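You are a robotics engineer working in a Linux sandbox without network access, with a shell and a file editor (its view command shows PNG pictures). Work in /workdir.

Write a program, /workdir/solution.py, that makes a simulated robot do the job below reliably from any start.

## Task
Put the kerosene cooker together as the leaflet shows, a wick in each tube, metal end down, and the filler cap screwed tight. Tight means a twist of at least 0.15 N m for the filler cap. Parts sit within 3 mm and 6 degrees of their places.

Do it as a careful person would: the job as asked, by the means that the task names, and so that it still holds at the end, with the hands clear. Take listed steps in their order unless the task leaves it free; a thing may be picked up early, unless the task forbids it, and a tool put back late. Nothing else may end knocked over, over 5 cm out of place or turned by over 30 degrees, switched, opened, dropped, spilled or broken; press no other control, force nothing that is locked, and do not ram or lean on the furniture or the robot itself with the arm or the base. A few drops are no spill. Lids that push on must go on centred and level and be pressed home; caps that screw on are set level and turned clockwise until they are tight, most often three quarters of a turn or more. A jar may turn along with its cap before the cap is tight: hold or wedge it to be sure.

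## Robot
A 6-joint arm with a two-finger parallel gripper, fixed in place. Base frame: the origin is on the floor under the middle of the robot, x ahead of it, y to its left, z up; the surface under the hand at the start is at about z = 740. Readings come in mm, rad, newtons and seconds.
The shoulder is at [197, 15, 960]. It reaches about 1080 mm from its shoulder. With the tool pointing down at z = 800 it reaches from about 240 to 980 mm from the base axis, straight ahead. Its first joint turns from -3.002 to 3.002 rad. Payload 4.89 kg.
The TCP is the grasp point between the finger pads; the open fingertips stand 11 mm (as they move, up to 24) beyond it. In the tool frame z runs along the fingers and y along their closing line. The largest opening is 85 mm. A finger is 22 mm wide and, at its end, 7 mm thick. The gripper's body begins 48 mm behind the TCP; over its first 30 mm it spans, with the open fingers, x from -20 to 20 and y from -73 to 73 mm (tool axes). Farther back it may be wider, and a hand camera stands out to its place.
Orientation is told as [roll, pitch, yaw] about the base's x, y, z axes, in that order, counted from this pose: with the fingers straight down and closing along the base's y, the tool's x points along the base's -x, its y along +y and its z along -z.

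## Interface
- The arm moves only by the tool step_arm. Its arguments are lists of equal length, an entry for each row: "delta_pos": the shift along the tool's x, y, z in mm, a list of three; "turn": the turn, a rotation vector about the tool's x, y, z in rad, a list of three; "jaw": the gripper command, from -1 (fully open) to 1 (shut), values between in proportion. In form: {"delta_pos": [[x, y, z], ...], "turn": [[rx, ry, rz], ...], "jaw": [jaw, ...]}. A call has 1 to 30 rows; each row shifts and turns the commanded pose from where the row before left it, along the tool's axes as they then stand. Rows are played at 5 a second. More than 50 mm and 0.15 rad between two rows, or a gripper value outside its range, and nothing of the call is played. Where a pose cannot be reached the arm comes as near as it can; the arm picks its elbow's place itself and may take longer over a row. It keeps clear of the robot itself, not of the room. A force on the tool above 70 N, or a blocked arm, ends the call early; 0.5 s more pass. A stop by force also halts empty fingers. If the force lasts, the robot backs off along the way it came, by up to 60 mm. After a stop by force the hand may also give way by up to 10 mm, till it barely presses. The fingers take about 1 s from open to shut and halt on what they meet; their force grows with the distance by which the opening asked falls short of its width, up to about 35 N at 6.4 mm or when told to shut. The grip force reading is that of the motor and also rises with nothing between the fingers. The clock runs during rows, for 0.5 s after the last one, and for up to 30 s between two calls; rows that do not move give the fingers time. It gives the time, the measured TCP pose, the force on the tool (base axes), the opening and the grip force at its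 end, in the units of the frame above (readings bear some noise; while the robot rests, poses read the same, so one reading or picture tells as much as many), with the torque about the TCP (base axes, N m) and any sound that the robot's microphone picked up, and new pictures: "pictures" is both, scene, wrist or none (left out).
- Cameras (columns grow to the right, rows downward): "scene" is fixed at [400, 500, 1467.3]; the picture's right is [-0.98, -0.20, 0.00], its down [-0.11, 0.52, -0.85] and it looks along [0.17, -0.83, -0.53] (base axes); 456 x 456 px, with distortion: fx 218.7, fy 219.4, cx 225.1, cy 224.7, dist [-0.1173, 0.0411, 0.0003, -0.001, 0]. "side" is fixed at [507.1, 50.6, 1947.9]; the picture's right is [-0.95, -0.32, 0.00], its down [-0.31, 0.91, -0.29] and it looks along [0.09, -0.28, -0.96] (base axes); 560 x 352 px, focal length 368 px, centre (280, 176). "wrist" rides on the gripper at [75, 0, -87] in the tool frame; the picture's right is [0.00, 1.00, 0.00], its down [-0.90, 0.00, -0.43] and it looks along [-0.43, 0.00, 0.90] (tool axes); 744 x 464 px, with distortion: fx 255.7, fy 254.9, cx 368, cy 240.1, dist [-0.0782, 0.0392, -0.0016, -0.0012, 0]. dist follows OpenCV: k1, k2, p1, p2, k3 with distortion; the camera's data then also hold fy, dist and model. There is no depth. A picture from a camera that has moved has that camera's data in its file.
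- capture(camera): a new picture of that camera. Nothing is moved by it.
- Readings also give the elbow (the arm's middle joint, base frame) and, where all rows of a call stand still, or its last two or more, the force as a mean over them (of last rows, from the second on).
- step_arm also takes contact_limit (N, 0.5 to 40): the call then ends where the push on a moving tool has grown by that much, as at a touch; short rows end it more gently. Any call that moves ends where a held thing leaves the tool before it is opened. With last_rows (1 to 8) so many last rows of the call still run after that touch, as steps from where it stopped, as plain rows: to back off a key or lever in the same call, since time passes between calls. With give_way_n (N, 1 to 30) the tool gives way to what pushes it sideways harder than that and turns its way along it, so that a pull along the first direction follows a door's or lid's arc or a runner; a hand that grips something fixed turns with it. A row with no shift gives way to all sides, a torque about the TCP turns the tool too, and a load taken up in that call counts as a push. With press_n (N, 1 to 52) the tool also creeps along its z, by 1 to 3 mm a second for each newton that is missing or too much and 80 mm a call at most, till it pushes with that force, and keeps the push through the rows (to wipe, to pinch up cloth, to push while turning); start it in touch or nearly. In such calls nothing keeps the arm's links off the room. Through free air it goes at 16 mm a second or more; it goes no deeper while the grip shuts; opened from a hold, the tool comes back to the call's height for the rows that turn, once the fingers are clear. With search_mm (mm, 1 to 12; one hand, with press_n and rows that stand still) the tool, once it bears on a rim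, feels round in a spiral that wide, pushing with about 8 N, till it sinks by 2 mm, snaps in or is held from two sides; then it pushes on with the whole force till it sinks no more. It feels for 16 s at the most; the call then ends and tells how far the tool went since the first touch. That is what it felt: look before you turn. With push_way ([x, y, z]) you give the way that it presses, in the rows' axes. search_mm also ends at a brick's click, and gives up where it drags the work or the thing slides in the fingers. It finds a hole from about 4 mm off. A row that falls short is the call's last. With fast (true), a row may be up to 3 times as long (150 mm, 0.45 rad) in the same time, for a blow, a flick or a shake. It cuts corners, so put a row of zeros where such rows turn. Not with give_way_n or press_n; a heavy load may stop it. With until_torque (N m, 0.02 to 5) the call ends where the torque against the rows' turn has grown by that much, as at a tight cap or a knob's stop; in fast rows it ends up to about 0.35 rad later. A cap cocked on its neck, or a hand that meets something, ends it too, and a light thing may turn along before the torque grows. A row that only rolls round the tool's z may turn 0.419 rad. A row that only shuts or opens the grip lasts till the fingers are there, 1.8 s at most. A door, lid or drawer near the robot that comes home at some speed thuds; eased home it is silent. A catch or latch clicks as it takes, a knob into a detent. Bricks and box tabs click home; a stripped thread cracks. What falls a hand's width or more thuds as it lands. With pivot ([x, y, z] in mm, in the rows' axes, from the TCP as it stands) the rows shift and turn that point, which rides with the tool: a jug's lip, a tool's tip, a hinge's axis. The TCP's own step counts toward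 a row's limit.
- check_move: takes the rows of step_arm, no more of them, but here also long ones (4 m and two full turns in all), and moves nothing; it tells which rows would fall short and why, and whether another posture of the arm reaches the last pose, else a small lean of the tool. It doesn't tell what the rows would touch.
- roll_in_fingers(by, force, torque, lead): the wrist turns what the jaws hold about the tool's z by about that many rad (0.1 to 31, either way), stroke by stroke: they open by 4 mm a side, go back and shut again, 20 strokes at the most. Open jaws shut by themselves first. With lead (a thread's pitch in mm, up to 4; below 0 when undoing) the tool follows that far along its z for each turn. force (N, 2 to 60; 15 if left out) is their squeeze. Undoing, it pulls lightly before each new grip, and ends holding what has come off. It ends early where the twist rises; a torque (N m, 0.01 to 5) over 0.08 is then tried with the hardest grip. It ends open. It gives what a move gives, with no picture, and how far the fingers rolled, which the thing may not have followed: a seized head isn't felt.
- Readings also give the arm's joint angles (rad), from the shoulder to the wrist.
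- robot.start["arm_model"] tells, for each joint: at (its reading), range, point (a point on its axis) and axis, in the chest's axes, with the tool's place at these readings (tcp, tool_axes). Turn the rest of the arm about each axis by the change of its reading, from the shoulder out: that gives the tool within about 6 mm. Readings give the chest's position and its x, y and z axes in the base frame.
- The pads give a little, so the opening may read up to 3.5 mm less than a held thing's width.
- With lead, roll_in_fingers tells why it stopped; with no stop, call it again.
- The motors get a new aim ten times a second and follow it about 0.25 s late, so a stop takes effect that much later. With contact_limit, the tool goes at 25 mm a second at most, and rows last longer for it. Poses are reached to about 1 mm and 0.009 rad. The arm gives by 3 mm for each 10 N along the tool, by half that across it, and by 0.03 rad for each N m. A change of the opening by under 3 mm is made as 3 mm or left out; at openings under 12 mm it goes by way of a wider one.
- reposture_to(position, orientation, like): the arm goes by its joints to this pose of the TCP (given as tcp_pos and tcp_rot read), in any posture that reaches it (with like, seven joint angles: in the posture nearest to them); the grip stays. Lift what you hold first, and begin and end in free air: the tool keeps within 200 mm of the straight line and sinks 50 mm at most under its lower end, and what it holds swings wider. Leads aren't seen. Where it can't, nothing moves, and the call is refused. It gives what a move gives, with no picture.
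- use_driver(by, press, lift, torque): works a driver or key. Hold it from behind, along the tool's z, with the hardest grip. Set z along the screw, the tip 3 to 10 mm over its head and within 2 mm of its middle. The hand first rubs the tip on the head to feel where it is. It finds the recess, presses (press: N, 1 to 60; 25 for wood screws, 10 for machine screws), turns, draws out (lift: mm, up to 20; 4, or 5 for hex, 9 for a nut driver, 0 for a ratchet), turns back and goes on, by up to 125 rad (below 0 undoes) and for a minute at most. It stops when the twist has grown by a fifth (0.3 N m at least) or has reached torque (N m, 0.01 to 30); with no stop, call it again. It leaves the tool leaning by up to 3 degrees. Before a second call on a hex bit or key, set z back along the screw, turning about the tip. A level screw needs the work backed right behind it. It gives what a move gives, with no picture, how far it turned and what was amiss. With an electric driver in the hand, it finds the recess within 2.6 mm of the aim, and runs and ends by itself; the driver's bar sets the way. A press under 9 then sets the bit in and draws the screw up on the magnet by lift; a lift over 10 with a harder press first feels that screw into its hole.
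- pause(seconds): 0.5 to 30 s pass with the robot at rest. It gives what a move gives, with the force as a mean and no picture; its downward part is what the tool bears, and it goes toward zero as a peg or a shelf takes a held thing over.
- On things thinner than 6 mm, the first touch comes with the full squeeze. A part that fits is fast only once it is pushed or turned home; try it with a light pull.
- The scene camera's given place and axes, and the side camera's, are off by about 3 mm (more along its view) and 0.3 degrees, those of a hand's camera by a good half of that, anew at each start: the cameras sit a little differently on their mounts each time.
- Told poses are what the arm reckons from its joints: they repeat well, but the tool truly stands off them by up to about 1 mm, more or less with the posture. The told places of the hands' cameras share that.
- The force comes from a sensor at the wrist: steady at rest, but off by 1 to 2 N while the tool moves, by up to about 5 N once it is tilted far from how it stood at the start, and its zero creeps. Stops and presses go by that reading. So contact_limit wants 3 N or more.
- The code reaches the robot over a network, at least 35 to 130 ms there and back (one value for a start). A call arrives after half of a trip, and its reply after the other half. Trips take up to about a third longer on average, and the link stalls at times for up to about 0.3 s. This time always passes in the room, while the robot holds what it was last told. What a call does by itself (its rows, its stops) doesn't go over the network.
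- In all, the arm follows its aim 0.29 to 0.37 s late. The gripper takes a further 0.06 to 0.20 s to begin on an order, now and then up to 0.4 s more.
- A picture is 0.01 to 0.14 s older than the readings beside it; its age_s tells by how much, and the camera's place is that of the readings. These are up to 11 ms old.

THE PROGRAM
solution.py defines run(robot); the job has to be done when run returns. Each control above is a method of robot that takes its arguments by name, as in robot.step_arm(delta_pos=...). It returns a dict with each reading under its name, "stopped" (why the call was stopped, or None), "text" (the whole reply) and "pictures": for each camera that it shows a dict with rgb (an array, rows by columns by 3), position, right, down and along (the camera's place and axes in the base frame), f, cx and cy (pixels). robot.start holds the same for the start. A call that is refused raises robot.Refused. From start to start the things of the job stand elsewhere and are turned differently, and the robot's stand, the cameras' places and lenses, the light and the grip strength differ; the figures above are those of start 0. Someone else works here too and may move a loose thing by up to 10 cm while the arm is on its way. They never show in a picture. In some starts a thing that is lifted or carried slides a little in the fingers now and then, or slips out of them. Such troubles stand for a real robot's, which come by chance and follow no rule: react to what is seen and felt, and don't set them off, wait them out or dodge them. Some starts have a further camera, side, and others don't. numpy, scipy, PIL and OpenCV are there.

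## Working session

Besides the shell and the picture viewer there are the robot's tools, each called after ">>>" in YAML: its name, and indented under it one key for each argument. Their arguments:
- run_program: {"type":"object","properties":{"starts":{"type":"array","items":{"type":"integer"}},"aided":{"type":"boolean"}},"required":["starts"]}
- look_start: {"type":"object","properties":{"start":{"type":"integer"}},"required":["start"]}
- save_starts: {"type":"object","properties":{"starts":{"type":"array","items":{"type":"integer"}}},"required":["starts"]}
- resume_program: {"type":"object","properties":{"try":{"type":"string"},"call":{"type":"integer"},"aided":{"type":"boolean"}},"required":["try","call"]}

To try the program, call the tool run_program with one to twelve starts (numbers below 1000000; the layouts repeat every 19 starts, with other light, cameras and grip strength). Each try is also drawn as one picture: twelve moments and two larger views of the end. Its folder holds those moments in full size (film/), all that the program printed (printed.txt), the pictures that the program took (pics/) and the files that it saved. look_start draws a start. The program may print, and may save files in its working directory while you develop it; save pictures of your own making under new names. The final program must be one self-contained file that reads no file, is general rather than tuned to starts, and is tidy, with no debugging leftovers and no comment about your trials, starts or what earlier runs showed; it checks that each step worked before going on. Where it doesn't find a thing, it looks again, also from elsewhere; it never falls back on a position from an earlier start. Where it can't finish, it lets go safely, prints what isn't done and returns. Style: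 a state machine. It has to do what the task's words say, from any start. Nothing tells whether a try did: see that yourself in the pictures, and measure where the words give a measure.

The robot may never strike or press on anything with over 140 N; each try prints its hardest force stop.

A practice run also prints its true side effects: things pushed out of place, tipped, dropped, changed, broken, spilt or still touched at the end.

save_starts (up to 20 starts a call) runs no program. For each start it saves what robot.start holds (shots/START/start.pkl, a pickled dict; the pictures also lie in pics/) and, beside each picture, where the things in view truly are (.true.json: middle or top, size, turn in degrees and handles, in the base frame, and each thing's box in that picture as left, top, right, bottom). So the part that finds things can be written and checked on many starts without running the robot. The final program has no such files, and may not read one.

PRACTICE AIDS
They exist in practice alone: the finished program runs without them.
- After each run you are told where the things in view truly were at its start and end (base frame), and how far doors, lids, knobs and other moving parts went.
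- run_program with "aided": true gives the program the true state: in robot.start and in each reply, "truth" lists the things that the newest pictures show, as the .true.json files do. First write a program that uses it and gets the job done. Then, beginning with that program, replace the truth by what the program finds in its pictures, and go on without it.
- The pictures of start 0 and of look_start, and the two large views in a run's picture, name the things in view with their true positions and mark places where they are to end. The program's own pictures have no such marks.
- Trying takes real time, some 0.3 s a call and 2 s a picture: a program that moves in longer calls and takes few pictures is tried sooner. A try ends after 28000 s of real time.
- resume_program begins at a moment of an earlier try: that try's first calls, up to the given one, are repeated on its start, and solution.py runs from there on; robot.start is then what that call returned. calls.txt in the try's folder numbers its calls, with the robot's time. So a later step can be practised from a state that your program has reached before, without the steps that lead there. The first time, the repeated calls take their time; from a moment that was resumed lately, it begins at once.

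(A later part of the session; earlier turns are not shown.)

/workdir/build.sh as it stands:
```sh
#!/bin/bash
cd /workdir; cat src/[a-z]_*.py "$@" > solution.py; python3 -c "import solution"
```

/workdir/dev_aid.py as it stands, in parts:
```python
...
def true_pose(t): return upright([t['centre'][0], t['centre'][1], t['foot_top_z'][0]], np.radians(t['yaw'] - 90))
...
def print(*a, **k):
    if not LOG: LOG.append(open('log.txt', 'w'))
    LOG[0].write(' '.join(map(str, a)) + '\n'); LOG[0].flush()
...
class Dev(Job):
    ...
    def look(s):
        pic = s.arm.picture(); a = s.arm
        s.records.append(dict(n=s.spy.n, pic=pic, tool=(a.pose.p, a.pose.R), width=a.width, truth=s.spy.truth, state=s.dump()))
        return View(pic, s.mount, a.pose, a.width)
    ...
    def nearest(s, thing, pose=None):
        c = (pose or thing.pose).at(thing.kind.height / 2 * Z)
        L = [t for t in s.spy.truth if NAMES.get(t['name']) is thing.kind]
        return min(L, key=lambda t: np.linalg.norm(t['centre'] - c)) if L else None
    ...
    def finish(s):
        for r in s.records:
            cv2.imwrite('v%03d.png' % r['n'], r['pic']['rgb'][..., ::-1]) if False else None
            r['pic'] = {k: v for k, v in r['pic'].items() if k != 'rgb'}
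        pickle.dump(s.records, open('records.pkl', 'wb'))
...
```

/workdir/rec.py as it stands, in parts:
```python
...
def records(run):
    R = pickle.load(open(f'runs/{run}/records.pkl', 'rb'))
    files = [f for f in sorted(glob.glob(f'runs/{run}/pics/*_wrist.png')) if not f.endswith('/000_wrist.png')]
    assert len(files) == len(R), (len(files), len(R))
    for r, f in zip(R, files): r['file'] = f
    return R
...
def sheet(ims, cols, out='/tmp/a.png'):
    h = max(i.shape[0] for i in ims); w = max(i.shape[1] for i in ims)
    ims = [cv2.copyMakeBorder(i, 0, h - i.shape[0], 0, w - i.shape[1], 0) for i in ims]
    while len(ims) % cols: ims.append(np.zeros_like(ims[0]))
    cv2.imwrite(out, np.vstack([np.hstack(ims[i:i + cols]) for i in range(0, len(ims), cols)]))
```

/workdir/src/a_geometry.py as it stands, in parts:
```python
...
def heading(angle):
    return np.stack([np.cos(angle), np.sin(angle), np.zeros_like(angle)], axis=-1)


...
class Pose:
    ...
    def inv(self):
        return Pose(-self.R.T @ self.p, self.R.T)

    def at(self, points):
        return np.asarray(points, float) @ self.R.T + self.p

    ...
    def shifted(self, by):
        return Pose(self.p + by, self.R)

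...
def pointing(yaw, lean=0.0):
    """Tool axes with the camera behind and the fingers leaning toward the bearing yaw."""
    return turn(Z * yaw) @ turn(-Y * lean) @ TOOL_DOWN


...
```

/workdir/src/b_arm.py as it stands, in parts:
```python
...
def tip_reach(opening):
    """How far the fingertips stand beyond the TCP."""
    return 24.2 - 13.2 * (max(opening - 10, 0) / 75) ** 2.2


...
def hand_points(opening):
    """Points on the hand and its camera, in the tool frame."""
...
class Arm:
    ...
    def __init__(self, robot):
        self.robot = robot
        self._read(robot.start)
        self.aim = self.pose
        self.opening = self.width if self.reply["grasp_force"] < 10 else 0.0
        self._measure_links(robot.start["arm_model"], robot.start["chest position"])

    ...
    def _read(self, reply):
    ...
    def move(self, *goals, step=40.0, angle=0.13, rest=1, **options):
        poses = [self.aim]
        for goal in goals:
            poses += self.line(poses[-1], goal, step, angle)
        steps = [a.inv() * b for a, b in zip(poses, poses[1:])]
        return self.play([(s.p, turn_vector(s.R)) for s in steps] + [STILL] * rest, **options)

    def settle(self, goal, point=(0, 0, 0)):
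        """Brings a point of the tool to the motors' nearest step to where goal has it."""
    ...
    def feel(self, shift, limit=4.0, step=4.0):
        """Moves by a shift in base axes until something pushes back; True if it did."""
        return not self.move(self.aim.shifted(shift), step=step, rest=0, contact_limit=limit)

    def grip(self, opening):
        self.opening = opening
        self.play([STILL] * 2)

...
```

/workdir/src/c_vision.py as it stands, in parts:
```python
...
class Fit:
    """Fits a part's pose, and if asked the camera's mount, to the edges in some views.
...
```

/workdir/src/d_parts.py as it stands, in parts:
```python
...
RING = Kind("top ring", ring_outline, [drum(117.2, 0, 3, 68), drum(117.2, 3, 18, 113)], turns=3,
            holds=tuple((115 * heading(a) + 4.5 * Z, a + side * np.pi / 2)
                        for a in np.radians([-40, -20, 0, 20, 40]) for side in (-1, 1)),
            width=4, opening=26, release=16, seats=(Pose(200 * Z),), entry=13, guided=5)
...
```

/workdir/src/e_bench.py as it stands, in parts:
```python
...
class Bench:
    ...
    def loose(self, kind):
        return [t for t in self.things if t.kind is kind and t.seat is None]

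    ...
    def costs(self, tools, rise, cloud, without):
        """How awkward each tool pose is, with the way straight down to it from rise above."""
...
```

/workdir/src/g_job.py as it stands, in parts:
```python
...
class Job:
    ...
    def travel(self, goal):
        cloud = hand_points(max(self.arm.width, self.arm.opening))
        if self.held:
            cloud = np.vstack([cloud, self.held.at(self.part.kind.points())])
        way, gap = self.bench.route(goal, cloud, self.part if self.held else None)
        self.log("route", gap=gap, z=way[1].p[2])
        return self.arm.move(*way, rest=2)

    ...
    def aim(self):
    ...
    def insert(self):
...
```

```bash
cd /workdir; cat dev_aid.py rec.py slides.py; cat survey.txt | head -60; nproc; free -g
```

```text
import pickle, os, time
np.set_printoptions(precision=2, suppress=True, linewidth=200)
NAMES = {'stove tank': TANK, 'fuel strainer': STRAINER, 'filler cap': CAP, 'stove wick': WICK, 'inner burner sleeve': INNER,
         'outer burner sleeve': OUTER, 'heat shield': SHIELD, 'stove leg': LEG, 'top ring': RING, 'pot grate': GRATE}
KINDS = {k.name: k for k in list(NAMES.values()) + [WICK_HOLDER, LEG_HOLDER]}
def true_pose(t): return upright([t['centre'][0], t['centre'][1], t['foot_top_z'][0]], np.radians(t['yaw'] - 90))
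LOG = []
def print(*a, **k):
    if not LOG: LOG.append(open('log.txt', 'w'))
    LOG[0].write(' '.join(map(str, a)) + '\n'); LOG[0].flush()
class Spy:
    def __init__(s, robot): s.r = robot; s.start = robot.start; s.n = 0; s.truth = robot.start.get('truth', []); s.t = 0
    def __getattr__(s, k):
        def f(**kw):
            r = getattr(s.r, k)(**kw); s.n += 1; s.t = r.get('time_s', s.t)
            if k == 'capture': s.truth = r.get('truth', [])
            if r.get('stopped') and 'force on the tool changed' not in r['stopped']: print('   !! call', s.n, k, r['stopped'])
            for key in r:
                if 'sound' in key or 'heard' in key: print('   !! sound', s.n, r[key])
            return r
        return f
class Dev(Job):
    def __init__(s, robot):
        s.spy = Spy(robot); Job.__init__(s, s.spy); s.records = []
    def look(s):
        pic = s.arm.picture(); a = s.arm
        s.records.append(dict(n=s.spy.n, pic=pic, tool=(a.pose.p, a.pose.R), width=a.width, truth=s.spy.truth, state=s.dump()))
        return View(pic, s.mount, a.pose, a.width)
    def dump(s):
        P = lambda p: None if p is None else (p.p.copy(), p.R.copy())
        T = s.bench.things
        return dict(things=[(t.kind.name, P(t.pose), P(t.seat)) for t in T], mount=P(s.mount), to_do=[k.name for k in s.to_do],
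                    part=T.index(s.part) if s.part in T else None, grip=P(s.grip), held=P(s.held), seat=P(s.seat))
    def restore(s, d):
        P = lambda p: None if p is None else Pose(*p)
        for n, p, seat in d['things']:
            t = Thing(KINDS[n], P(p)); t.seat = P(seat); s.bench.things.append(t)
            if n == 'tank': s.bench.tank = t
        s.mount = P(d['mount']); s.to_do = [KINDS[n] for n in d['to_do']]; s.grip = P(d['grip']); s.held = P(d['held']); s.seat = P(d['seat'])
        s.part = None if d['part'] is None else s.bench.things[d['part']]
    def nearest(s, thing, pose=None):
        c = (pose or thing.pose).at(thing.kind.height / 2 * Z)
        L = [t for t in s.spy.truth if NAMES.get(t['name']) is thing.kind]
        return min(L, key=lambda t: np.linalg.norm(t['centre'] - c)) if L else None
    def log(s, tag, fit=None, thing=None, frame=None, **kw):
        a = s.arm; out = f'{s.spy.n:4d} {s.spy.t:6.1f} {tag}'
        if fit is not None:
            R = frame.R if frame else np.eye(3)
            out += f' q {fit.quality:.2f} n {fit.count} d {(fit.pose.p - thing.pose.p) @ R} r {np.degrees(turn_vector(fit.pose.R @ thing.pose.R.T)) @ R}'
            t = s.nearest(thing, fit.pose)
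            if t: out += f" | true-fit {t['centre'] - fit.pose.at(thing.kind.height / 2 * Z)} tilt {t['tilt']} ({np.degrees(fit.pose.tilt):.1f}) z {t['foot_top_z']}"
            if t and thing.kind.turns < 36: out += f" dyaw {np.degrees(wrap(np.radians(t['yaw'] - 90) - fit.pose.yaw, 2 * np.pi / thing.kind.turns)):.1f}"
        elif not tag.startswith(('choose', 'route')):
            out += f' p {a.pose.p} F {a.force} T {a.torque} w {a.width}'
        for k, v in kw.items(): out += f' {k} {np.round(v, 2) if not isinstance(v, (str, bool)) else v}'
        print(out, flush=True)
    def survey(s):
        a = s.arm; seen = [t for t in s.spy.truth if t['name'] in NAMES]
        for r, b in [(540, b) for b in (-65, -40, -15, 10)] + [(800, b) for b in (10, -10, -30, -50)]:
            p = a.hub * [1, 1, 0] + r * heading(np.radians(b)) + 1070 * Z
            a.move(Pose(p, pointing(np.radians(b))), rest=2); s.look()
            seen += [t for t in s.spy.truth if t['name'] in NAMES and not any(u['name'] == t['name'] and apart(u['centre'], t['centre']) < 5 for u in seen)]
        for t in seen:
            th = Thing(NAMES[t['name']], true_pose(t)); s.bench.things.append(th)
            if th.kind is TANK: s.bench.tank = th
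            if th.kind in (WICK, LEG): s.bench.things.append(Thing(WICK_HOLDER if th.kind is WICK else LEG_HOLDER, th.pose))
        print(sorted(t['name'] for t in seen))
        s.to_do = [k for k in s.to_do if k.name not in SKIP]
        return s.calibrate
    def moved(s, part):
        t = s.nearest(part)
        if t and apart(t['centre'], part.pose.p) > 8:
            print('   !! MOVED', t['name'], t['centre'], t['yaw'], t['tilt'], 'was', part.pose.p, np.degrees(part.pose.yaw) + 90)
            s.around(part.pose.p)
            if part.kind is TANK: s.bench.move_tank(true_pose(t))
            else: part.pose = true_pose(t)
            return True
    def around(s, p):
        a = s.arm; seen = {}
        for roll, back in ((0, 0), (1.2, 0), (-1.2, 0)):
            g = Pose([*p[:2], max(a.aim.p[2], 1040)], pointing(a.outward(p) + roll)); g = s.bench.within_reach(g, g.p[2])[1]
            s.travel(g); s.look()
            for t in s.spy.truth: seen[(t['name'], tuple(t['centre']))] = t
        return list(seen.values())
    def dropped(s):
        a = s.arm; part = s.part; at = a.pose * s.held
        s.log('!! DROPPED ' + part.kind.name, at=at.p, frm=part.pose.p, text=str(a.stopped)); s.held = None
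        s.look(); s.spy.pause(seconds=2); a.grip(85)
        known = [t.pose.at(t.kind.height / 2 * Z) for t in s.bench.things if t.kind is part.kind and t is not part]
        L = [t for t in s.around(at.p) if NAMES.get(t['name']) is part.kind and all(np.linalg.norm(t['centre'] - k) > 8 for k in known)]
        print('   !! FELL', [(t['centre'], t['yaw'], t['tilt'], t['foot_top_z']) for t in L])
        if L and L[-1]['tilt'] < 4 and L[-1]['foot_top_z'][0] < 752: part.pose = true_pose(L[-1]); return s.choose
        s.bench.things.remove(part); s.to_do.pop(0)
        if part.kind in (LEG, RING): s.to_do = [k for k in s.to_do if k is LEG]
        return s.choose
    def finish(s):
        for r in s.records:
            cv2.imwrite('v%03d.png' % r['n'], r['pic']['rgb'][..., ::-1]) if False else None
            r['pic'] = {k: v for k, v in r['pic'].items() if k != 'rgb'}
        pickle.dump(s.records, open('records.pkl', 'wb'))
SKIP = []
def run(robot):
    j = Dev(robot)
    try: j.run()
    finally: j.finish()
import pickle, glob, json, cv2, numpy as np
from solution import *
import solution, builtins
solution.print = builtins.print; print = builtins.print
def records(run):
    R = pickle.load(open(f'runs/{run}/records.pkl', 'rb'))
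    files = [f for f in sorted(glob.glob(f'runs/{run}/pics/*_wrist.png')) if not f.endswith('/000_wrist.png')]
    assert len(files) == len(R), (len(files), len(R))
    for r, f in zip(R, files): r['file'] = f
    return R
class Stub:
    start = pickle.load(open('/workdir/shots/0/start.pkl', 'rb'))
def job_at(r):
    j = Dev(Stub()); j.restore(r['state']); j.arm.pose = j.arm.aim = Pose(*r['tool']); j.arm.width = r['width']; j.spy.truth = r['truth']; return j
def view_of(r, mount=None):
    pic = dict(r['pic'], rgb=cv2.imread(r['file'])[..., ::-1].copy())
    return View(pic, mount or Pose(*r['state']['mount']), Pose(*r['tool']), r['width'])
def draw(view, items, scale=2, box=None, gain=1.3):
    im = (255 * (view.rgb[..., ::-1] / 255) ** (1 / gain)).astype(np.uint8); im = cv2.resize(im, None, fx=scale, fy=scale, interpolation=cv2.INTER_CUBIC)
    for outline, pose, blockers in items:
        e = Edges(view, outline, pose, blockers)
        if len(e.uv):
            off, w = e.search(1.5)
            for uv, o, k in zip(e.uv, off, w):
                cv2.circle(im, tuple(((uv + .5) * scale).astype(int)), 1, (0, 255, 0) if k > .5 and abs(o) < .9 else (255, 0, 255), -1)
    if box: im = im[int(box[1] * scale):int(box[3] * scale), int(box[0] * scale):int(box[2] * scale)]
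    return im
def sheet(ims, cols, out='/tmp/a.png'):
    h = max(i.shape[0] for i in ims); w = max(i.shape[1] for i in ims)
    ims = [cv2.copyMakeBorder(i, 0, h - i.shape[0], 0, w - i.shape[1], 0) for i in ims]
    while len(ims) % cols: ims.append(np.zeros_like(ims[0]))
    cv2.imwrite(out, np.vstack([np.hstack(ims[i:i + cols]) for i in range(0, len(ims), cols)]))
from rec import *
import sys
def cases(runs):
  for run in runs:
    R=records(run)
    for i,r in enumerate(R):
        st=r['state']
        if st['held'] is None or R[i-1]['state']['held'] is not None: continue
        j=job_at(r); part=j.part; pose=j.arm.pose*j.held
        t=j.nearest(part,pose); tt=j.nearest(j.bench.tank)
        if not t or not tt: continue
        off=tt['centre']-j.bench.tank.pose.at(51.5*Z)
        if np.linalg.norm(off)>8: off=np.zeros(3)
        d=(t['centre']-off-pose.at(part.kind.height/2*Z))@j.arm.pose.R
        yield run,r,R[i-1],j,d,t,off
if __name__=='__main__':
  last=None
  for run,r,p,j,d,t,off in cases(sys.argv[1:]):
    if j.part.kind in (WICK,LEG):
        if run!=last: print('\n'+run); last=run
        roll=j.arm.posture(j.arm.pose)[1]-j.arm.posture(Pose(*p['tool']))[1]
        print(' %s%d[%.1f %.1f %.1f t%d r%.1f]'%(j.part.kind.name[0],r['n'],*d,t['tilt'],roll),end='')
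===== 0 [252.3, -507.1, 1053.8] [0.0, 0.0, 0.0] ['scene', 'wrist', 'side'] [-1.457, 0.103, 0.0, 1.693, 1.794, 1.571, -1.459] [197.  16.   0.] [-0.3, 0.1, 960.0]
    scene [ 400.  500. 1467.] (456, 456, 3) 218.7 [-0.1173  0.0411  0.0003 -0.001   0.    ]
    wrist [ 178. -506. 1141.] (464, 744, 3) 255.7 [-0.0782  0.0392 -0.0016 -0.0012  0.    ]
    side [ 507.   51. 1948.] (352, 560, 3) 368.5 None
   filler cap [579.0, -275.0, 748.0] [35.0, 35.0, 17.0] -91.0 0 [740.0, 757.0] {}
   fuel strainer [661.0, -218.0, 754.0] [26.0, 26.0, 29.0] 153.0 0 [740.0, 769.0] {}
   heat shield [322.0, -577.0, 785.0] [128.0, 128.0, 90.0] -172.0 0 [740.0, 830.0] {}
   inner burner sleeve [578.0, -515.0, 782.0] [56.0, 56.0, 84.0] -128.0 0 [740.0, 824.0] {}
   outer burner sleeve [466.0, -413.0, 780.0] [98.0, 98.0, 80.0] -131.0 0 [740.0, 820.0] {}
   pot grate [457.0, -762.0, 754.0] [176.0, 176.0, 29.0] 16.0 0 [740.0, 769.0] {}
   stove leg [840.0, 10.0, 828.0] [24.0, 24.0, 156.0] -140.0 0 [750.0, 906.0] {}
   stove leg [874.0, 39.0, 828.0] [24.0, 24.0, 156.0] -140.0 0 [750.0, 906.0] {}
   stove leg [908.0, 68.0, 828.0] [24.0, 24.0, 156.0] -140.0 0 [750.0, 906.0] {}
   stove tank [735.0, -372.0, 791.0] [244.0, 244.0, 103.0] -133.0 0 [740.0, 843.0] {}
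   top ring [997.0, -140.0, 749.0] [235.0, 235.0, 18.0] -58.0 0 [740.0, 758.0] {}
===== 1 [559.4, 29.6, 1081.1] [0.0, -0.002, 0.002] ['scene', 'wrist', 'side'] [-0.211, -0.012, 0.0, 1.74, 1.73, 1.571, -0.213] [ 89. 135.   0.] [-0.0, -0.1, 960.1]
    scene [ 400. -500. 1467.] (456, 456, 3) 184.9 [-0.1173  0.0411  0.0003 -0.001   0.    ]
    wrist [ 483.   30. 1168.] (464, 744, 3) 255.7 [-0.0782  0.0392 -0.0016 -0.0012  0.    ]
    side [ 551. -468. 2007.] (352, 560, 3) 273.4 None
   fuel strainer [284.0, -423.0, 754.0] [26.0, 26.0, 29.0] 46.0 0 [740.0, 769.0] {}
   heat shield [312.0, -556.0, 785.0] [128.0, 128.0, 90.0] 68.0 0 [740.0, 830.0] {}
   inner burner sleeve [465.0, -500.0, 782.0] [56.0, 56.0, 84.0] -110.0 0 [740.0, 824.0] {}
   outer burner sleeve [397.0, -411.0, 780.0] [98.0, 98.0, 80.0] -134.0 0 [740.0, 820.0] {}
   pot grate [441.0, -735.0, 754.0] [176.0, 176.0, 29.0] -70.0 0 [740.0, 769.0] {}
   stove leg [769.0, 15.0, 828.0] [24.0, 24.0, 156.0] -139.0 0 [750.0, 906.0] {}
   stove leg [803.0, 44.0, 828.0] [24.0, 24.0, 156.0] -139.0 0 [750.0, 906.0] {}
   stove leg [836.0, 74.0, 828.0] [24.0, 24.0, 156.0] -139.0 0 [750.0, 906.0] {}
   stove tank [683.0, -399.0, 791.0] [244.0, 244.0, 103.0] 136.0 0 [740.0, 843.0] {}
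   stove wick [511.0, -226.0, 777.0] [10.0, 10.0, 62.0] -135.0 0 [746.0, 808.0] {}
   stove wick [535.0, -202.0, 777.0] [10.0, 10.0, 62.0] -135.0 0 [746.0, 808.0] {}
   stove wick [559.0, -178.0, 777.0] [10.0, 10.0, 62.0] -135.0 0 [746.0, 808.0] {}
   stove wick [583.0, -154.0, 777.0] [10.0, 10.0, 62.0] -135.0 0 [746.0, 808.0] {}
   stove wick [607.0, -130.0, 777.0] [10.0, 10.0, 62.0] -135.0 0 [746.0, 808.0] {}
   stove wick [631.0, -106.0, 777.0] [10.0, 10.0, 62.0] -135.0 0 [746.0, 808.0] {}
   top ring [934.0, -99.0, 749.0] [235.0, 235.0, 18.0] 36.0 0 [740.0, 758.0] {}
===== 2 [473.8, -291.3, 1010.4] [0.0, 0.0, 0.0] ['scene', 'wrist', 'side'] [-0.881, 0.044, 0.0, 1.871, 1.915, 1.571, -0.881] [166.  88.   0.] [-0.0, -0.3, 960.0]
    scene [ 400.  650. 1467.] (456, 456, 3) 209.9 [-0.1173  0.0411  0.0003 -0.001   0.    ]
    wrist [ 400. -290. 1098.] (464, 744, 3) 255.7 [-0.0782  0.0392 -0.0016 -0.0012  0.    ]
    side [ 585.  188. 2206.] (352, 560, 3) 462.4 None
   filler cap [634.0, -225.0, 748.0] [35.0, 35.0, 17.0] -15.0 0 [740.0, 757.0] {}
   fuel strainer [582.0, -272.0, 754.0] [26.0, 26.0, 29.0] -93.0 0 [740.0, 769.0] {}
   heat shield [340.0, -562.0, 785.0] [128.0, 128.0, 90.0] -15.0 0 [740.0, 830.0] {}
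   inner burner sleeve [721.0, -555.0, 782.0] [56.0, 56.0, 84.0] 45.0 0 [740.0, 824.0] {}
   outer burner sleeve [496.0, -416.0, 780.0] [98.0, 98.0, 80.0] 1.0 0 [740.0, 820.0] {}
   pot grate [604.0, -661.0, 754.0] [176.0, 176.0, 29.0] 127.0 0 [740.0, 769.0] {}
   stove leg [907.0, 74.0, 828.0] [24.0, 24.0, 156.0] -143.0 0 [750.0, 906.0] {}
   stove leg [943.0, 102.0, 828.0] [24.0, 24.0, 156.0] -143.0 0 [750.0, 906.0] {}
   stove leg [979.0, 129.0, 828.0] [24.0, 24.0, 156.0] -143.0 0 [750.0, 906.0] {}
   stove tank [777.0, -333.0, 791.0] [244.0, 244.0, 103.0] -141.0 0 [740.0, 843.0] {}
   stove wick [715.0, -148.0, 777.0] [10.0, 10.0, 62.0] -133.0 0 [746.0, 808.0] {}
   stove wick [738.0, -123.0, 777.0] [10.0, 10.0, 62.0] -133.0 0 [746.0, 808.0] {}
   top ring [993.0, -111.0, 749.0] [235.0, 235.0, 18.0] -136.0 0 [740.0, 758.0] {}
   wick holder [773.0, -86.0, 753.0] [200.0, 45.0, 26.0] -133.0 0 [740.0, 766.0] {}
===== 3 [468.4, -174.5, 1007.5] [-0.002, 0.0, 0.0] ['scene', 'wrist', 'side'] [-0.71, -0.106, 0.0, 2.025, 1.918, 1.571, -0.71] [150. 105.   0.] [0.0, 0.1, 960.0]
    scene [ 400.  650. 1467.] (456, 456, 3) 220.0 [-0.1173  0.0411  0.0003 -0.001   0.    ]
    wrist [ 394. -176. 1095.] (464, 744, 3) 255.7 [-0.0782  0.0392 -0.0016 -0.0012  0.    ]
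    side [ 268.  -35. 2297.] (352, 560, 3) 439.3 None
   filler cap [878.0, -181.0, 748.0] [35.0, 35.0, 17.0] 106.0 0 [740.0, 757.0] {}
   fuel strainer [551.0, -386.0, 754.0] [26.0, 26.0, 29.0] 146.0 0 [740.0, 769.0] {}
   heat shield [257.0, -437.0, 785.0] [128.0, 128.0, 90.0] -135.0 0 [740.0, 830.0] {}
2
               total        used        free      shared  buff/cache   available
Mem:               3           0           3           0           0           3
Swap:              0           0           0
```

```bash
cd /workdir; cat > /tmp/v.py <<'E'
import sys; sys.path.insert(0,'/workdir')
from rec import *
R=records(sys.argv[1])
sheet([cv2.imread(r['file']) for r in R[:8]][1:7],2)
E
python3 /tmp/v.py 011_start3
```

```text
(no output)
```

View /tmp/a.png

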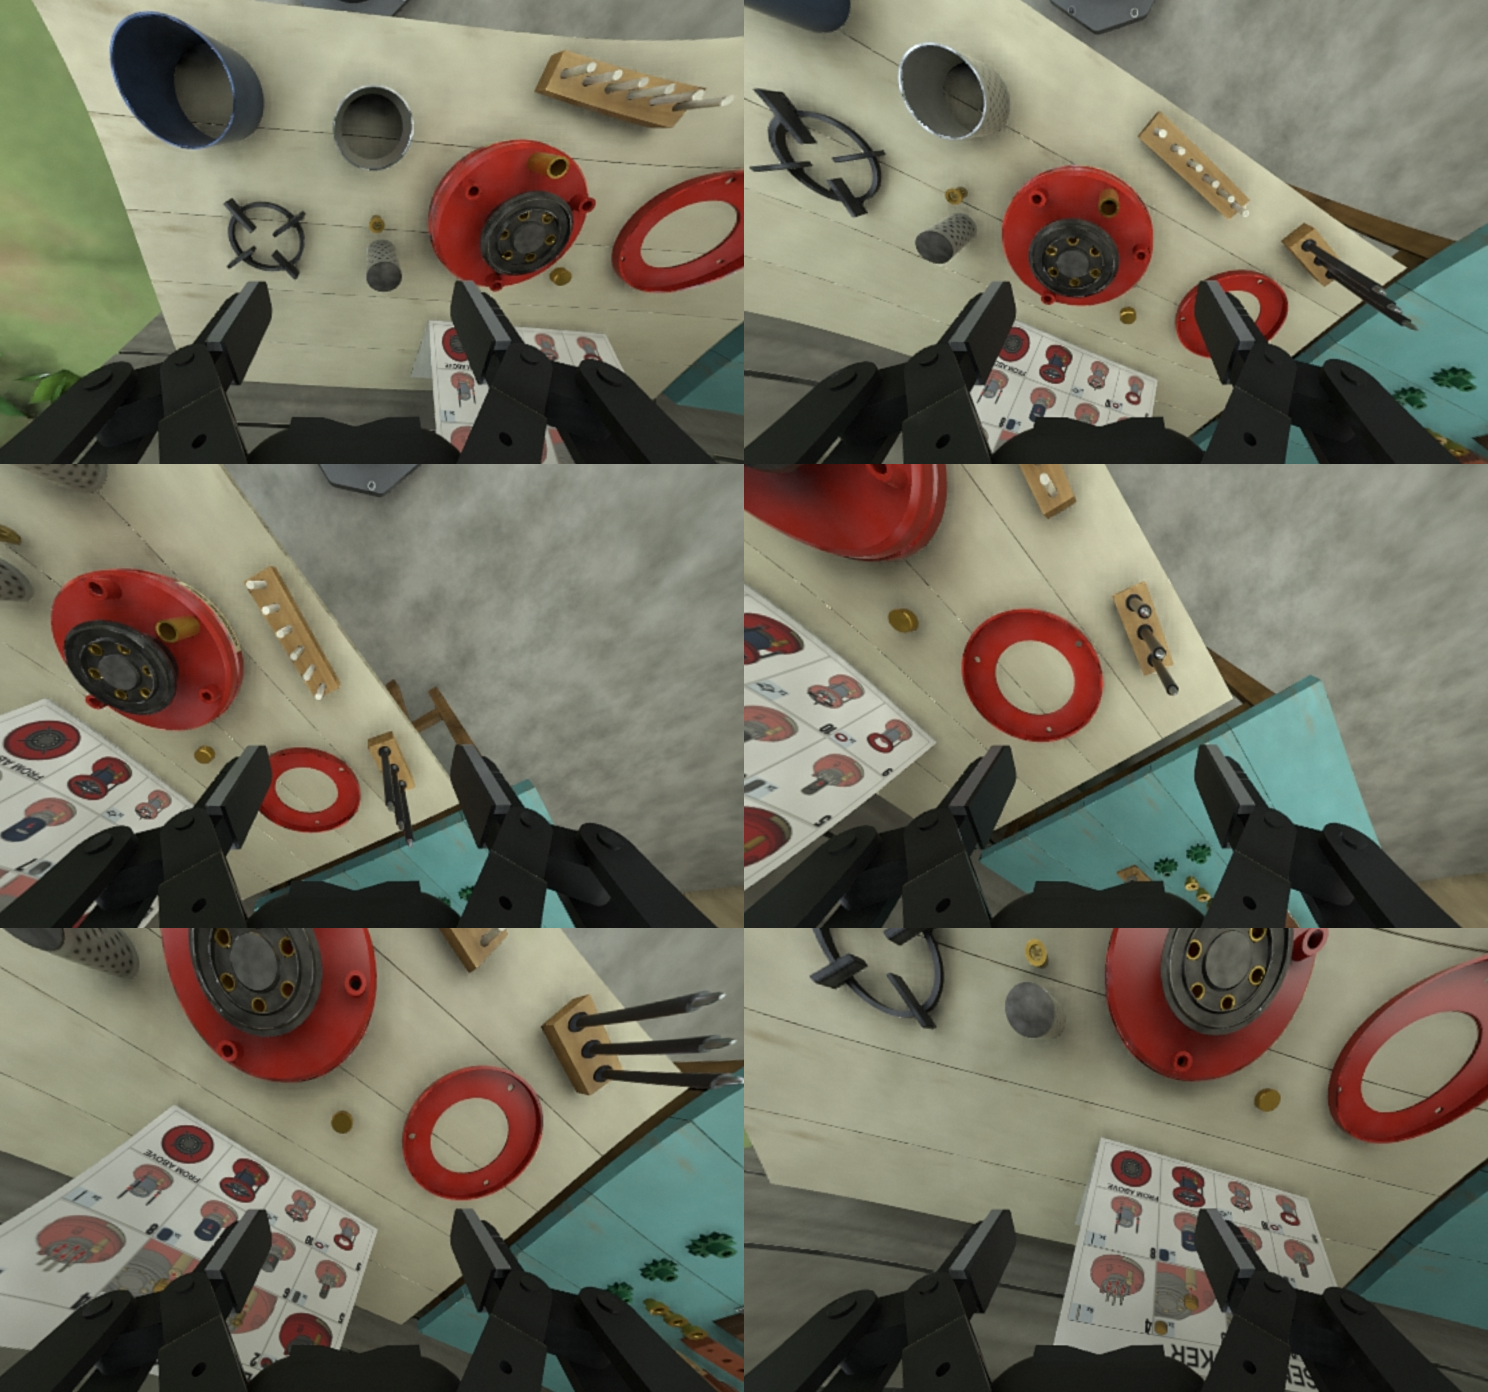

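```bash
cd /workdir; for r in runs/010_* runs/011_*; do echo == $r; grep -A9 "choose top ring" $r/log.txt | grep -v "^ *[0-9]* *[0-9.]* \(route\|choose\|locate\)" | cut -c1-230 | head -6; done
```

```text
== runs/010_start17
 282  589.1 down p [927.9  24.9 768.8] F [ 0.  -0.5  1.1] T [ 0.06  0.   -0.01] w 26.6 err [-0.52 -0.18 -0.13] touched False
 283  591.0 shut p [927.9  24.9 768.8] F [ 0.  -0.7  0.9] T [-0.04 -0.11  0.01] w 3.0
 284  595.7 carried p [ 717.  -192.4  994.6] F [ 0.1 -0.6 -1. ] T [ 0.21 -0.21  0.  ] w 3.3 cost 1.12 roll 0.43
 285  595.7 in hand q 0.17 n 81 d [-0.3  -0.25  0.59] r [-0.17 -0.39 -0.07] | true-fit [-1.18  3.18 -4.33] tilt 2 (0.7) z [956.0, 985.0] dyaw -2.7
 285  595.7 tank q 0.03 n 22 d [ 0.13 -0.16 -0.  ] r [0. 0. 0.] | true-fit [59.6   4.15 -0.24] tilt 0 (0.0) z [740.0, 843.0] dyaw -0.6
 289  600.5 lowered p [ 718.5 -191.1  979.7] F [-0.2 -0.6 -1.7] T [ 0.23 -0.22 -0.01] w 3.3 off [ 0.05  0.41 12.61] touched True
== runs/010_start8
 230  454.3 down p [967.3 -20.1 769.2] F [ 0.  -0.5  0. ] T [ 0.04  0.01 -0.01] w 26.4 err [-0.59 -0.51  0.24] touched False
 231  456.0 shut p [967.4 -20.  769.1] F [-0.1 -0.1  0. ] T [0.02 0.03 0.09] w 4.4
 232  460.7 carried p [ 725.7 -220.6  996.2] F [ 0.5 -0.3 -1.8] T [0.05 0.34 0.01] w 4.8 cost 7.12 roll 1.09
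 233  460.7 in hand q 0.44 n 92 d [-0.76  0.45  0.81] r [ 1.39 -0.52  0.41] | true-fit [-0.02  0.36 -3.62] tilt 2 (1.9) z [955.0, 987.0] dyaw -0.4
 233  460.7 tank q 0.50 n 30 d [-0.96  0.76 -0.04] r [-0. -0.  0.] | true-fit [ 0.08 -0.25 -0.06] tilt 0 (0.0) z [740.0, 843.0] dyaw 0.2
 236  464.8 lowered p [ 723.1 -218.5  968.5] F [-0.4 -0.8 -0.1] T [ 0.06  0.15 -0.04] w 4.4 off [-0.28 -0.47  3.64] touched True
== runs/011_start0
 270  564.2 down p [954.9 -32.  768.3] F [ 0.6 -1.  -0.1] T [0.1 0.1 0. ] w 26.8 err [ 0.24 -0.04  0.15] touched False
 271  565.9 shut p [954.9 -31.9 768.3] F [ 1.3 -0.4  0.4] T [0.03 0.27 0.1 ] w 3.5
 272  571.0 carried p [ 850.1 -353.   994.5] F [ 0.6 -0.5 -2.4] T [ 0.19 -0.11  0.  ] w 4.0 cost 0.66 roll 0.33
 273  571.0 in hand q 0.17 n 84 d [0.85 0.01 2.77] r [-1.19  0.91  0.05] | true-fit [-1.12  2.34 -1.12] tilt 2 (1.7) z [957.0, 985.0] dyaw -0.5
 273  571.0 tank q 0.62 n 20 d [0.95 1.2  0.  ] r [-0.  0.  0.] | true-fit [-0.79 -2.49  0.2 ] tilt 0 (0.0) z [740.0, 843.0] dyaw -0.3
 277  575.9 lowered p [ 848.4 -350.4  981.4] F [ 1.2 -0.4 -1.3] T [ 0.19  0.03 -0.01] w 3.5 off [-0.27  0.26 12.64] touched True
== runs/011_start1
 251  549.9 down p [940.2  16.8 769. ] F [0.5 0.3 0.3] T [-0.02  0.08 -0.02] w 26.9 err [-0.39  0.31  0.39] touched False
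 252  551.8 shut p [940.2  16.8 769.1] F [0.2 0.5 0.4] T [-0.05 -0.07 -0.03] w 2.7
 253  557.0 carried p [ 727.  -292.3  995.2] F [ 0.5 -0.1 -2.3] T [ 0.27 -0.03 -0.01] w 3.2 cost 0.2 roll -0.18
 254  557.0 in hand q 0.10 n 84 d [ 0.73 -0.07  0.65] r [-0.37 -1.57  0.28] | true-fit [-1.9   0.4  -3.58] tilt 2 (1.6) z [957.0, 986.0] dyaw -1.9
 254  557.0 tank q 0.84 n 20 d [-0.49  0.76 -0.01] r [-0. -0. -0.] | true-fit [ 2.92 -2.24  0.12] tilt 0 (0.0) z [740.0, 843.0] dyaw 0.0
 257  561.2 lowered p [ 728.  -291.9  973.1] F [ 0.8  0.4 -0.1] T [0.   0.03 0.01] w 2.7 off [-0.06 -0.71  5.97] touched True
== runs/011_start2
 244  510.1 down p [947.5  -5.2 768.7] F [0.1 0.1 0.6] T [-0.02  0.02 -0.01] w 26.9 err [-0.1   0.69  0.55] touched False
 245  511.8 shut p [947.6  -5.2 768.8] F [-0.3 -0.6  1.3] T [-0.06  0.19 -0.08] w 2.7
 246  516.6 carried p [ 739.1 -222.7  995.8] F [-0.1 -0.3 -1.6] T [0.29 0.06 0.02] w 3.1 cost 4.19 roll -0.84
 247  516.6 in hand q 0.57 n 75 d [-4.25  0.24  2.17] r [-1.38 -1.18 -1.14] | true-fit [-1.51 -0.11 -2.93] tilt 3 (2.0) z [953.0, 987.0] dyaw 0.6
 247  516.6 tank q 0.59 n 22 d [ 0.11  0.67 -0.04] r [-0. -0.  0.] | true-fit [-0.59 -1.86 -0.22] tilt 0 (0.0) z [740.0, 843.0] dyaw -0.3
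 251  521.8 lowered p [ 737.5 -222.8  977. ] F [-0.6 -0.3 -1.5] T [ 0.24 -0.01  0.01] w 3.1 off [0.23 1.11 9.23] touched True
== runs/011_start3
 269  549.6 down p [930.9 140.4 767.9] F [-0.7 -0.1  1.7] T [ 0.01 -0.12 -0.01] w 26.9 err [ 0.42  0.23 -0.34] touched False
 270  551.3 shut p [931.  140.5 768.4] F [-0.7  0.3  3.8] T [-0.03 -0.01  0.08] w 3.6
   !! call 271 step_arm stopped in row 9: the held thing left the tool; the commanded pose is now the measured one
 271  554.0 !! DROPPED top ring p [ 883.1   77.2 1008.8] F [0.  0.1 0.3] T [-0.01  0.   -0.02] w 0.0 at [873.32 -37.07 979.02] frm [946.47  26.29 739.54] text stopped in row 9: the held thing left the tool; the commanded pose is n
== runs/011_start4
== runs/011_start5
 258  517.6 down p [939.4 130.1 768.9] F [-0.3 -0.2  0.7] T [ 0.03 -0.03  0.  ] w 26.4 err [-0.7  -0.25  0.04] touched False
 259  519.6 shut p [939.5 130.  769. ] F [-0.4  0.6  0.6] T [-0.01 -0.32  0.07] w 4.5
 260  525.2 carried p [ 871.9 -116.3  995.8] F [-0.3  0.3 -1.9] T [ 0.03 -0.29 -0.01] w 4.8 cost 6.51 roll 1.04
 261  525.2 in hand q 0.46 n 103 d [-0.53  0.01  1.63] r [-0.92 -0.24 -0.13] | true-fit [-0.12  0.68 -1.77] tilt 2 (1.4) z [957.0, 986.0] dyaw -0.3
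 261  525.2 tank q 0.39 n 27 d [ 1.32  0.97 -0.  ] r [-0.  0. -0.] | true-fit [-0.68  0.48 -0.25] tilt 0 (0.0) z [740.0, 843.0] dyaw -0.7
 265  530.8 lowered p [ 875.  -115.1  968.5] F [ 0.   0.1 -1.5] T [ 0.01 -0.21 -0.02] w 4.5 off [ 0.8  -0.09  0.24] touched True
== runs/011_start6
 237  479.5 down p [908.1  85.9 767.4] F [-1.4  0.2  1.6] T [-0.04 -0.18  0.04] w 26.6 err [ 0.15 -0.83 -0.85] touched False
 238  481.2 shut p [908.1  86.1 767.8] F [-1.6 -0.2  3.7] T [ 0.01 -0.18 -0.1 ] w 3.7
 239  486.6 carried p [ 838.3 -110.3  994.5] F [-1.2  0.4 -0.8] T [ 0.15 -0.3   0.03] w 4.1 cost 0.4 roll 0.26
 240  486.6 in hand q 0.55 n 82 d [-2.04 -0.05  1.24] r [-1.24 -0.89 -0.51] | true-fit [ 1.38  0.09 -3.24] tilt 2 (1.5) z [956.0, 985.0] dyaw 0.8
 240  486.6 tank q 0.79 n 20 d [ 0.89  0.35 -0.03] r [-0.  0. -0.] | true-fit [ 1.5  -0.78  0.29] tilt 0 (0.0) z [740.0, 843.0] dyaw 0.3
 244  492.1 lowered p [ 840.9 -110.2  967.8] F [-1.4  0.8 -0.8] T [ 0.02 -0.26 -0.02] w 3.7 off [-0.11 -1.11  2.18] touched True
== runs/011_start7
 232  482.1 down p [951.   47.8 768. ] F [-0.7  0.   2.5] T [-0.01 -0.06  0.  ] w 26.9 err [-0.35 -0.19  0.56] touched False
 233  483.8 shut p [951.1  48.3 768.3] F [-0.8  0.9  3.2] T [-0.02 -0.14  0.12] w 3.2
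   !! call 234 step_arm stopped in row 16: the held thing left the tool; the commanded pose is now the measured one
 234  487.6 !! DROPPED top ring p [789.2 -71.7 998.5] F [-0.1  0.1  0.7] T [ 0.    0.   -0.01] w 0.0 at [ 804.2  -185.51  968.6 ] frm [1048.87  -12.96  738.74] text stopped in row 16: the held thing left the tool; the commanded po
```

```bash
cd /workdir; grep -h -B3 -A1 "DROPPED" runs/01[01]_*/log.txt | cut -c1-260
```

```text
 209  432.6 shut p [835.4  10.8 880.8] F [ 0.4 -0.7  0. ] T [0.01 0.08 0.01] w 13.6
 209  432.6 route gap 33.84 z 1090.09
   !! call 210 step_arm stopped in row 5: the held thing left the tool; the commanded pose is now the measured one
 210  434.5 !! DROPPED leg p [ 835.5   10.4 1024.4] F [ 0.4 -0.2 -0.4] T [ 0.    0.05 -0.02] w 0.0 at [839.41  11.32 893.63] frm [839.48  10.69 750.03] text stopped in row 5: the held thing left the tool; the commanded pose is now the measured one
 213  439.5 route gap 45.0 z 1024.4
--
 178  359.1 shut p [ 319.5 -423.3  839.8] F [-0.4 -0.1  0.5] T [-0.1  -0.1   0.02] w 3.6
 178  359.1 route gap 41.13 z 1059.9
   !! call 179 step_arm stopped in row 5: the held thing left the tool; the commanded pose is now the measured one
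 179  361.2 !! DROPPED heat shield p [ 319.3 -422.6 1002.4] F [ 0.2 -0.5  0.2] T [0.07 0.02 0.  ] w 0.0 at [ 258.21 -438.41  902.82] frm [ 258.4  -438.9   740.22] text stopped in row 5: the held thing left the tool; the commanded pose is now the measured one
 182  366.1 route gap 45.0 z 1002.4
--
 224  449.1 shut p [831.2 190.6 882.9] F [-0.3  0.3  0.4] T [-0.02 -0.03 -0.02] w 14.1
 224  449.1 route gap 25.08 z 993.03
   !! call 225 step_arm stopped in row 5: the held thing left the tool; the commanded pose is now the measured one
 225  450.7 !! DROPPED leg p [829.7 187.3 993.5] F [-0.2  0.1  0.8] T [ 0.   -0.03 -0.03] w 0.0 at [828.43 187.3  860.63] frm [830.49 189.97 750.03] text stopped in row 5: the held thing left the tool; the commanded pose is now the measured one
 228  455.6 route gap 45.0 z 993.5
--
 270  551.3 shut p [931.  140.5 768.4] F [-0.7  0.3  3.8] T [-0.03 -0.01  0.08] w 3.6
 270  551.3 route gap 27.39 z 1009.57
   !! call 271 step_arm stopped in row 9: the held thing left the tool; the commanded pose is now the measured one
 271  554.0 !! DROPPED top ring p [ 883.1   77.2 1008.8] F [0.  0.1 0.3] T [-0.01  0.   -0.02] w 0.0 at [873.32 -37.07 979.02] frm [946.47  26.29 739.54] text stopped in row 9: the held thing left the tool; the commanded pose is now the measured one
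 274  558.8 route gap 45.0 z 1008.8
--
 233  483.8 shut p [951.1  48.3 768.3] F [-0.8  0.9  3.2] T [-0.02 -0.14  0.12] w 3.2
 233  483.8 route gap 27.01 z 1008.81
   !! call 234 step_arm stopped in row 16: the held thing left the tool; the commanded pose is now the measured one
 234  487.6 !! DROPPED top ring p [789.2 -71.7 998.5] F [-0.1  0.1  0.7] T [ 0.    0.   -0.01] w 0.0 at [ 804.2  -185.51  968.6 ] frm [1048.87  -12.96  738.74] text stopped in row 16: the held thing left the tool; the commanded pose is now the measured one
 237  492.6 route gap 45.0 z 998.5
```

```bash
cd /workdir; python3 slides.py 010_start17 010_start8 011_start{0,1,2,3,5,6,7} | cut -c1-420; head -c 900 runs/011_start3/calls.txt; echo; grep -n "" runs/011_start3/calls.txt | sed -n 268,274p | cut -c1-300
```

```text
010_start17
 w68[1.2 0.3 -0.2 t1 r1.5] w86[0.1 -0.3 -0.0 t1 r2.3] w105[0.9 -1.0 -0.2 t2 r1.6] w126[0.3 -1.3 -0.7 t2 r0.7] w145[0.8 0.1 0.1 t1 r0.7] w163[0.5 0.4 0.0 t1 r2.4] l239[-0.4 0.0 -0.1 t0 r0.6] l258[0.3 0.3 -0.1 t1 r1.4] l271[-0.7 0.2 0.0 t1 r-0.7]
010_start8
 w57[-0.9 -0.9 -0.6 t1 r1.3] w74[-0.0 1.8 -0.3 t1 r2.0] w86[-0.9 -1.4 -0.3 t1 r0.1] w100[-1.2 -0.4 -0.9 t1 r1.0] w113[-1.5 0.1 0.0 t1 r0.9] w127[1.9 -2.3 0.1 t1 r-1.5] l186[0.6 -1.7 -0.6 t1 r-0.1] l202[-0.4 0.6 -0.3 t1 r1.6] l217[-0.6 1.0 0.6 t1 r0.4]
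011_start0
 w75[0.2 1.0 0.2 t1 r0.4] w89[-1.0 0.3 0.3 t0 r-0.4] w104[1.0 0.9 -0.3 t1 r1.4] w119[-0.3 1.6 -1.4 t0 r0.6] w134[0.2 1.0 0.5 t2 r0.5] w149[1.9 0.2 -0.9 t0 r1.9] l226[0.9 1.3 -0.1 t1 r0.4] l239[2.3 0.1 0.0 t1 r1.3] l253[-0.1 2.1 -0.4 t1 r-0.7]
011_start1
 w64[0.4 -1.1 -0.9 t1 r1.5] w77[-0.5 -2.5 -0.6 t0 r2.4] w94[0.4 -1.0 -1.0 t0 r0.7] w109[7.2 -1.9 -1.0 t1 r1.4] w129[0.5 -1.4 -0.5 t1 r1.2] w142[0.0 1.2 -0.5 t0 r-1.6] l205[1.0 -1.6 0.5 t0 r0.6] l220[1.1 1.1 0.5 t1 r-0.9] l240[-0.1 -2.0 0.1 t1 r0.2]
011_start2
 w63[0.3 1.8 0.1 t1 r1.0] w77[4.4 0.3 0.1 t1 r0.0] w91[2.7 2.2 -0.9 t1 r1.6] w104[0.9 2.5 -0.3 t1 r0.8] w119[1.3 2.5 -0.5 t1 r1.0] w134[3.5 0.7 0.4 t1 r1.3] l200[0.9 -0.6 -0.1 t1 r-1.2] l217[2.7 0.6 -0.7 t0 r1.3] l233[0.2 2.1 -0.2 t0 r-0.6]
011_start3
 w65[-0.3 0.1 -1.3 t2 r0.6] w81[-0.1 -1.0 -1.7 t1 r-0.2] w95[-0.7 1.0 -1.3 t0 r1.6] w111[-0.5 0.6 -1.0 t1 r0.4] w124[-0.5 -0.1 -1.5 t1 r0.6] w136[1.3 1.4 -1.5 t0 r1.4] l209[0.9 0.5 -0.2 t1 r-0.1] l241[0.2 0.8 -0.6 t1 r1.3] l254[0.8 -0.1 0.0 t1 r-0.6]
011_start5
 w75[0.0 -1.6 0.0 t1 r-1.3] w89[-2.9 0.4 -0.4 t2 r2.1] w105[4.2 -1.3 -1.0 t1 r0.0] w121[-1.2 -1.2 -0.4 t2 r0.9] w133[-1.5 -0.9 -0.0 t1 r0.8] w148[-1.0 1.3 -1.1 t1 r1.5] l213[-0.1 -1.1 -0.2 t0 r-0.1] l229[-0.7 0.6 -0.2 t0 r1.3] l244[0.3 -0.4 -0.9 t0 r-0.3]
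011_start6
 w64[0.3 -0.9 -0.7 t1 r0.9] w77[-0.1 0.6 -0.4 t1 r-0.1] w91[-0.2 -1.3 -0.7 t1 r1.7] w107[0.3 -1.3 -0.2 t1 r0.5] w122[-0.7 -2.1 -0.1 t3 r0.9] w140[-1.4 -1.6 0.1 t1 r1.3] l195[0.6 -0.1 0.5 t0 r0.2] l211[0.6 0.5 0.3 t1 r-1.6] l225[0.7 -0.6 0.0 t1 r-0.1]
011_start7
 w64[3.9 -0.1 0.4 t1 r0.8] w77[-0.4 0.1 -0.3 t1 r-0.1] w91[0.1 0.7 0.4 t0 r1.6] w106[0.1 1.0 -0.2 t2 r0.8] w120[-0.3 1.3 0.3 t2 r0.7] w134[0.2 0.5 0.5 t1 r1.3] l193[-0.8 -1.1 -0.2 t1 r0.0] l206[1.5 -0.4 0.4 t0 r-1.4] l220[0.2 -0.3 0.5 t0 r-0.1]
1 3.2 s step_arm
2 3.2 s capture
3 5.6 s step_arm
4 5.6 s capture
5 8.0 s step_arm
6 8.0 s capture
7 10.4 s step_arm
8 10.4 s capture
9 13.0 s step_arm
10 13.0 s capture
11 15.6 s step_arm
12 15.6 s capture
13 18.2 s step_arm
14 18.2 s capture
15 20.8 s step_arm
16 20.8 s capture
17 25.8 s step_arm
18 25.9 s capture
19 32.6 s step_arm
20 33.6 s step_arm
21 33.6 s capture
22 36.2 s step_arm
23 36.2 s capture
24 41.0 s step_arm
25 41.1 s capture
26 45.9 s step_arm
27 45.9 s capture
28 51.9 s step_arm
29 52.0 s capture
30 53.1 s step_arm
31 54.3 s step_arm
32 56.4 s step_arm
33 58.0 s step_arm
34 62.1 s step_arm
35 62.1 s capture
36 63.3 s step_arm
37 64.4 s step_arm
38 65.6 s step_arm
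39 68.1 s step_arm
40 69.6 s step_arm
41 71.0 s step_arm
42 71.0 s capture
43 75.0 s step_arm
44 75.1 s capture
45 76.2 s step_arm
46 77.4 s step_arm
47 78.5 s step_arm
48 80.9 s step_arm
49 82.6 s step_arm
5
268:268 547.0 s step_arm
269:269 549.6 s step_arm
270:270 551.3 s step_arm
271:271 554.0 s step_arm
272:272 554.1 s capture
273:273 556.6 s pause
274:274 558.8 s step_arm
```

```bash
cd /workdir; cat > dev_ring.py <<'E'

class RingTest(Dev):
    def report(s, tag, part):
        s.look(); a = s.arm; t = s.nearest(part)
        d = (np.array(t['centre']) - (a.pose * s.h).at(9 * Z)) @ a.pose.R if t else None
        print(s.spy.n, tag, 'w', a.width, 'gf', a.reply['grasp_force'], 'F', a.force, 'T', a.torque, 'slid', d, t and (t['tilt'], t['foot_top_z']), a.stopped)
        return t
    def choose(s):
        a = s.arm; part = s.bench.loose(RING)[0]; s.part = part
        for mode in ('wall', 'band', 'wall low'):
            ways = []
            for ang in np.radians(np.arange(0, 360, 20)):
                for side in (-1, 1):
                    r, w, z, op = (92.5, 49, 0.0, 66) if mode == 'band' else (115, 4, 4.5 if mode == 'wall' else 3, 26)
                    ways.append(Pose(part.pose.p + r * heading(ang) + (z + tip_reach(w)) * Z, pointing(ang + side * np.pi / 2)))
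            goal = ways[s.bench.costs(ways, 60, hand_points(op), part).argmin()]
            a.opening = op; s.travel(goal.shifted(35 * Z))
            fit = Fit([s.look()], ring_outline, part.pose, (3, 3, .4, 0, 0, .05), [(part.pose, RING.drums)], (4, 3, 2, 1.5))
            goal = goal.shifted((fit.pose.p - part.pose.p) * [1, 1, 0]); part.pose = fit.pose
            a.move(goal.shifted(25 * Z)); a.settle(goal.shifted(25 * Z)); a.feel(-25 * Z, 5); a.grip(0)
            s.h = a.pose.inv() * part.pose; s.report(mode + ' shut', part)
            up = a.aim.shifted(28 * Z); a.move(up, step=10, rest=2); s.report(mode + ' lifted', part)
            a._read(s.spy.pause(seconds=15)); s.report(mode + ' paused', part)
            for k in range(2):
                if a.width > 1:
                    a.move(*[up.shifted(v) for v in (40 * Z, 0 * Z, 40 * Z, 40 * Z - 30 * X, 40 * Z - 30 * Y, 40 * Z, 0 * Z)] * 2, rest=2); s.report(mode + ' shaken', part)
            a.move(up.shifted(-20 * Z)); a.feel(-8 * Z, 5); a.grip(op); a.move(up.shifted(40 * Z), rest=2)
            t = s.report(mode + ' put', part)
            if not t or t['tilt'] > 2: return
            part.pose = true_pose(t)
def run(robot):
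    j = RingTest(robot)
    try: j.run()
    finally: j.finish()
E
./build.sh dev_aid.py dev_ring.py
```

```text
(no output)
```

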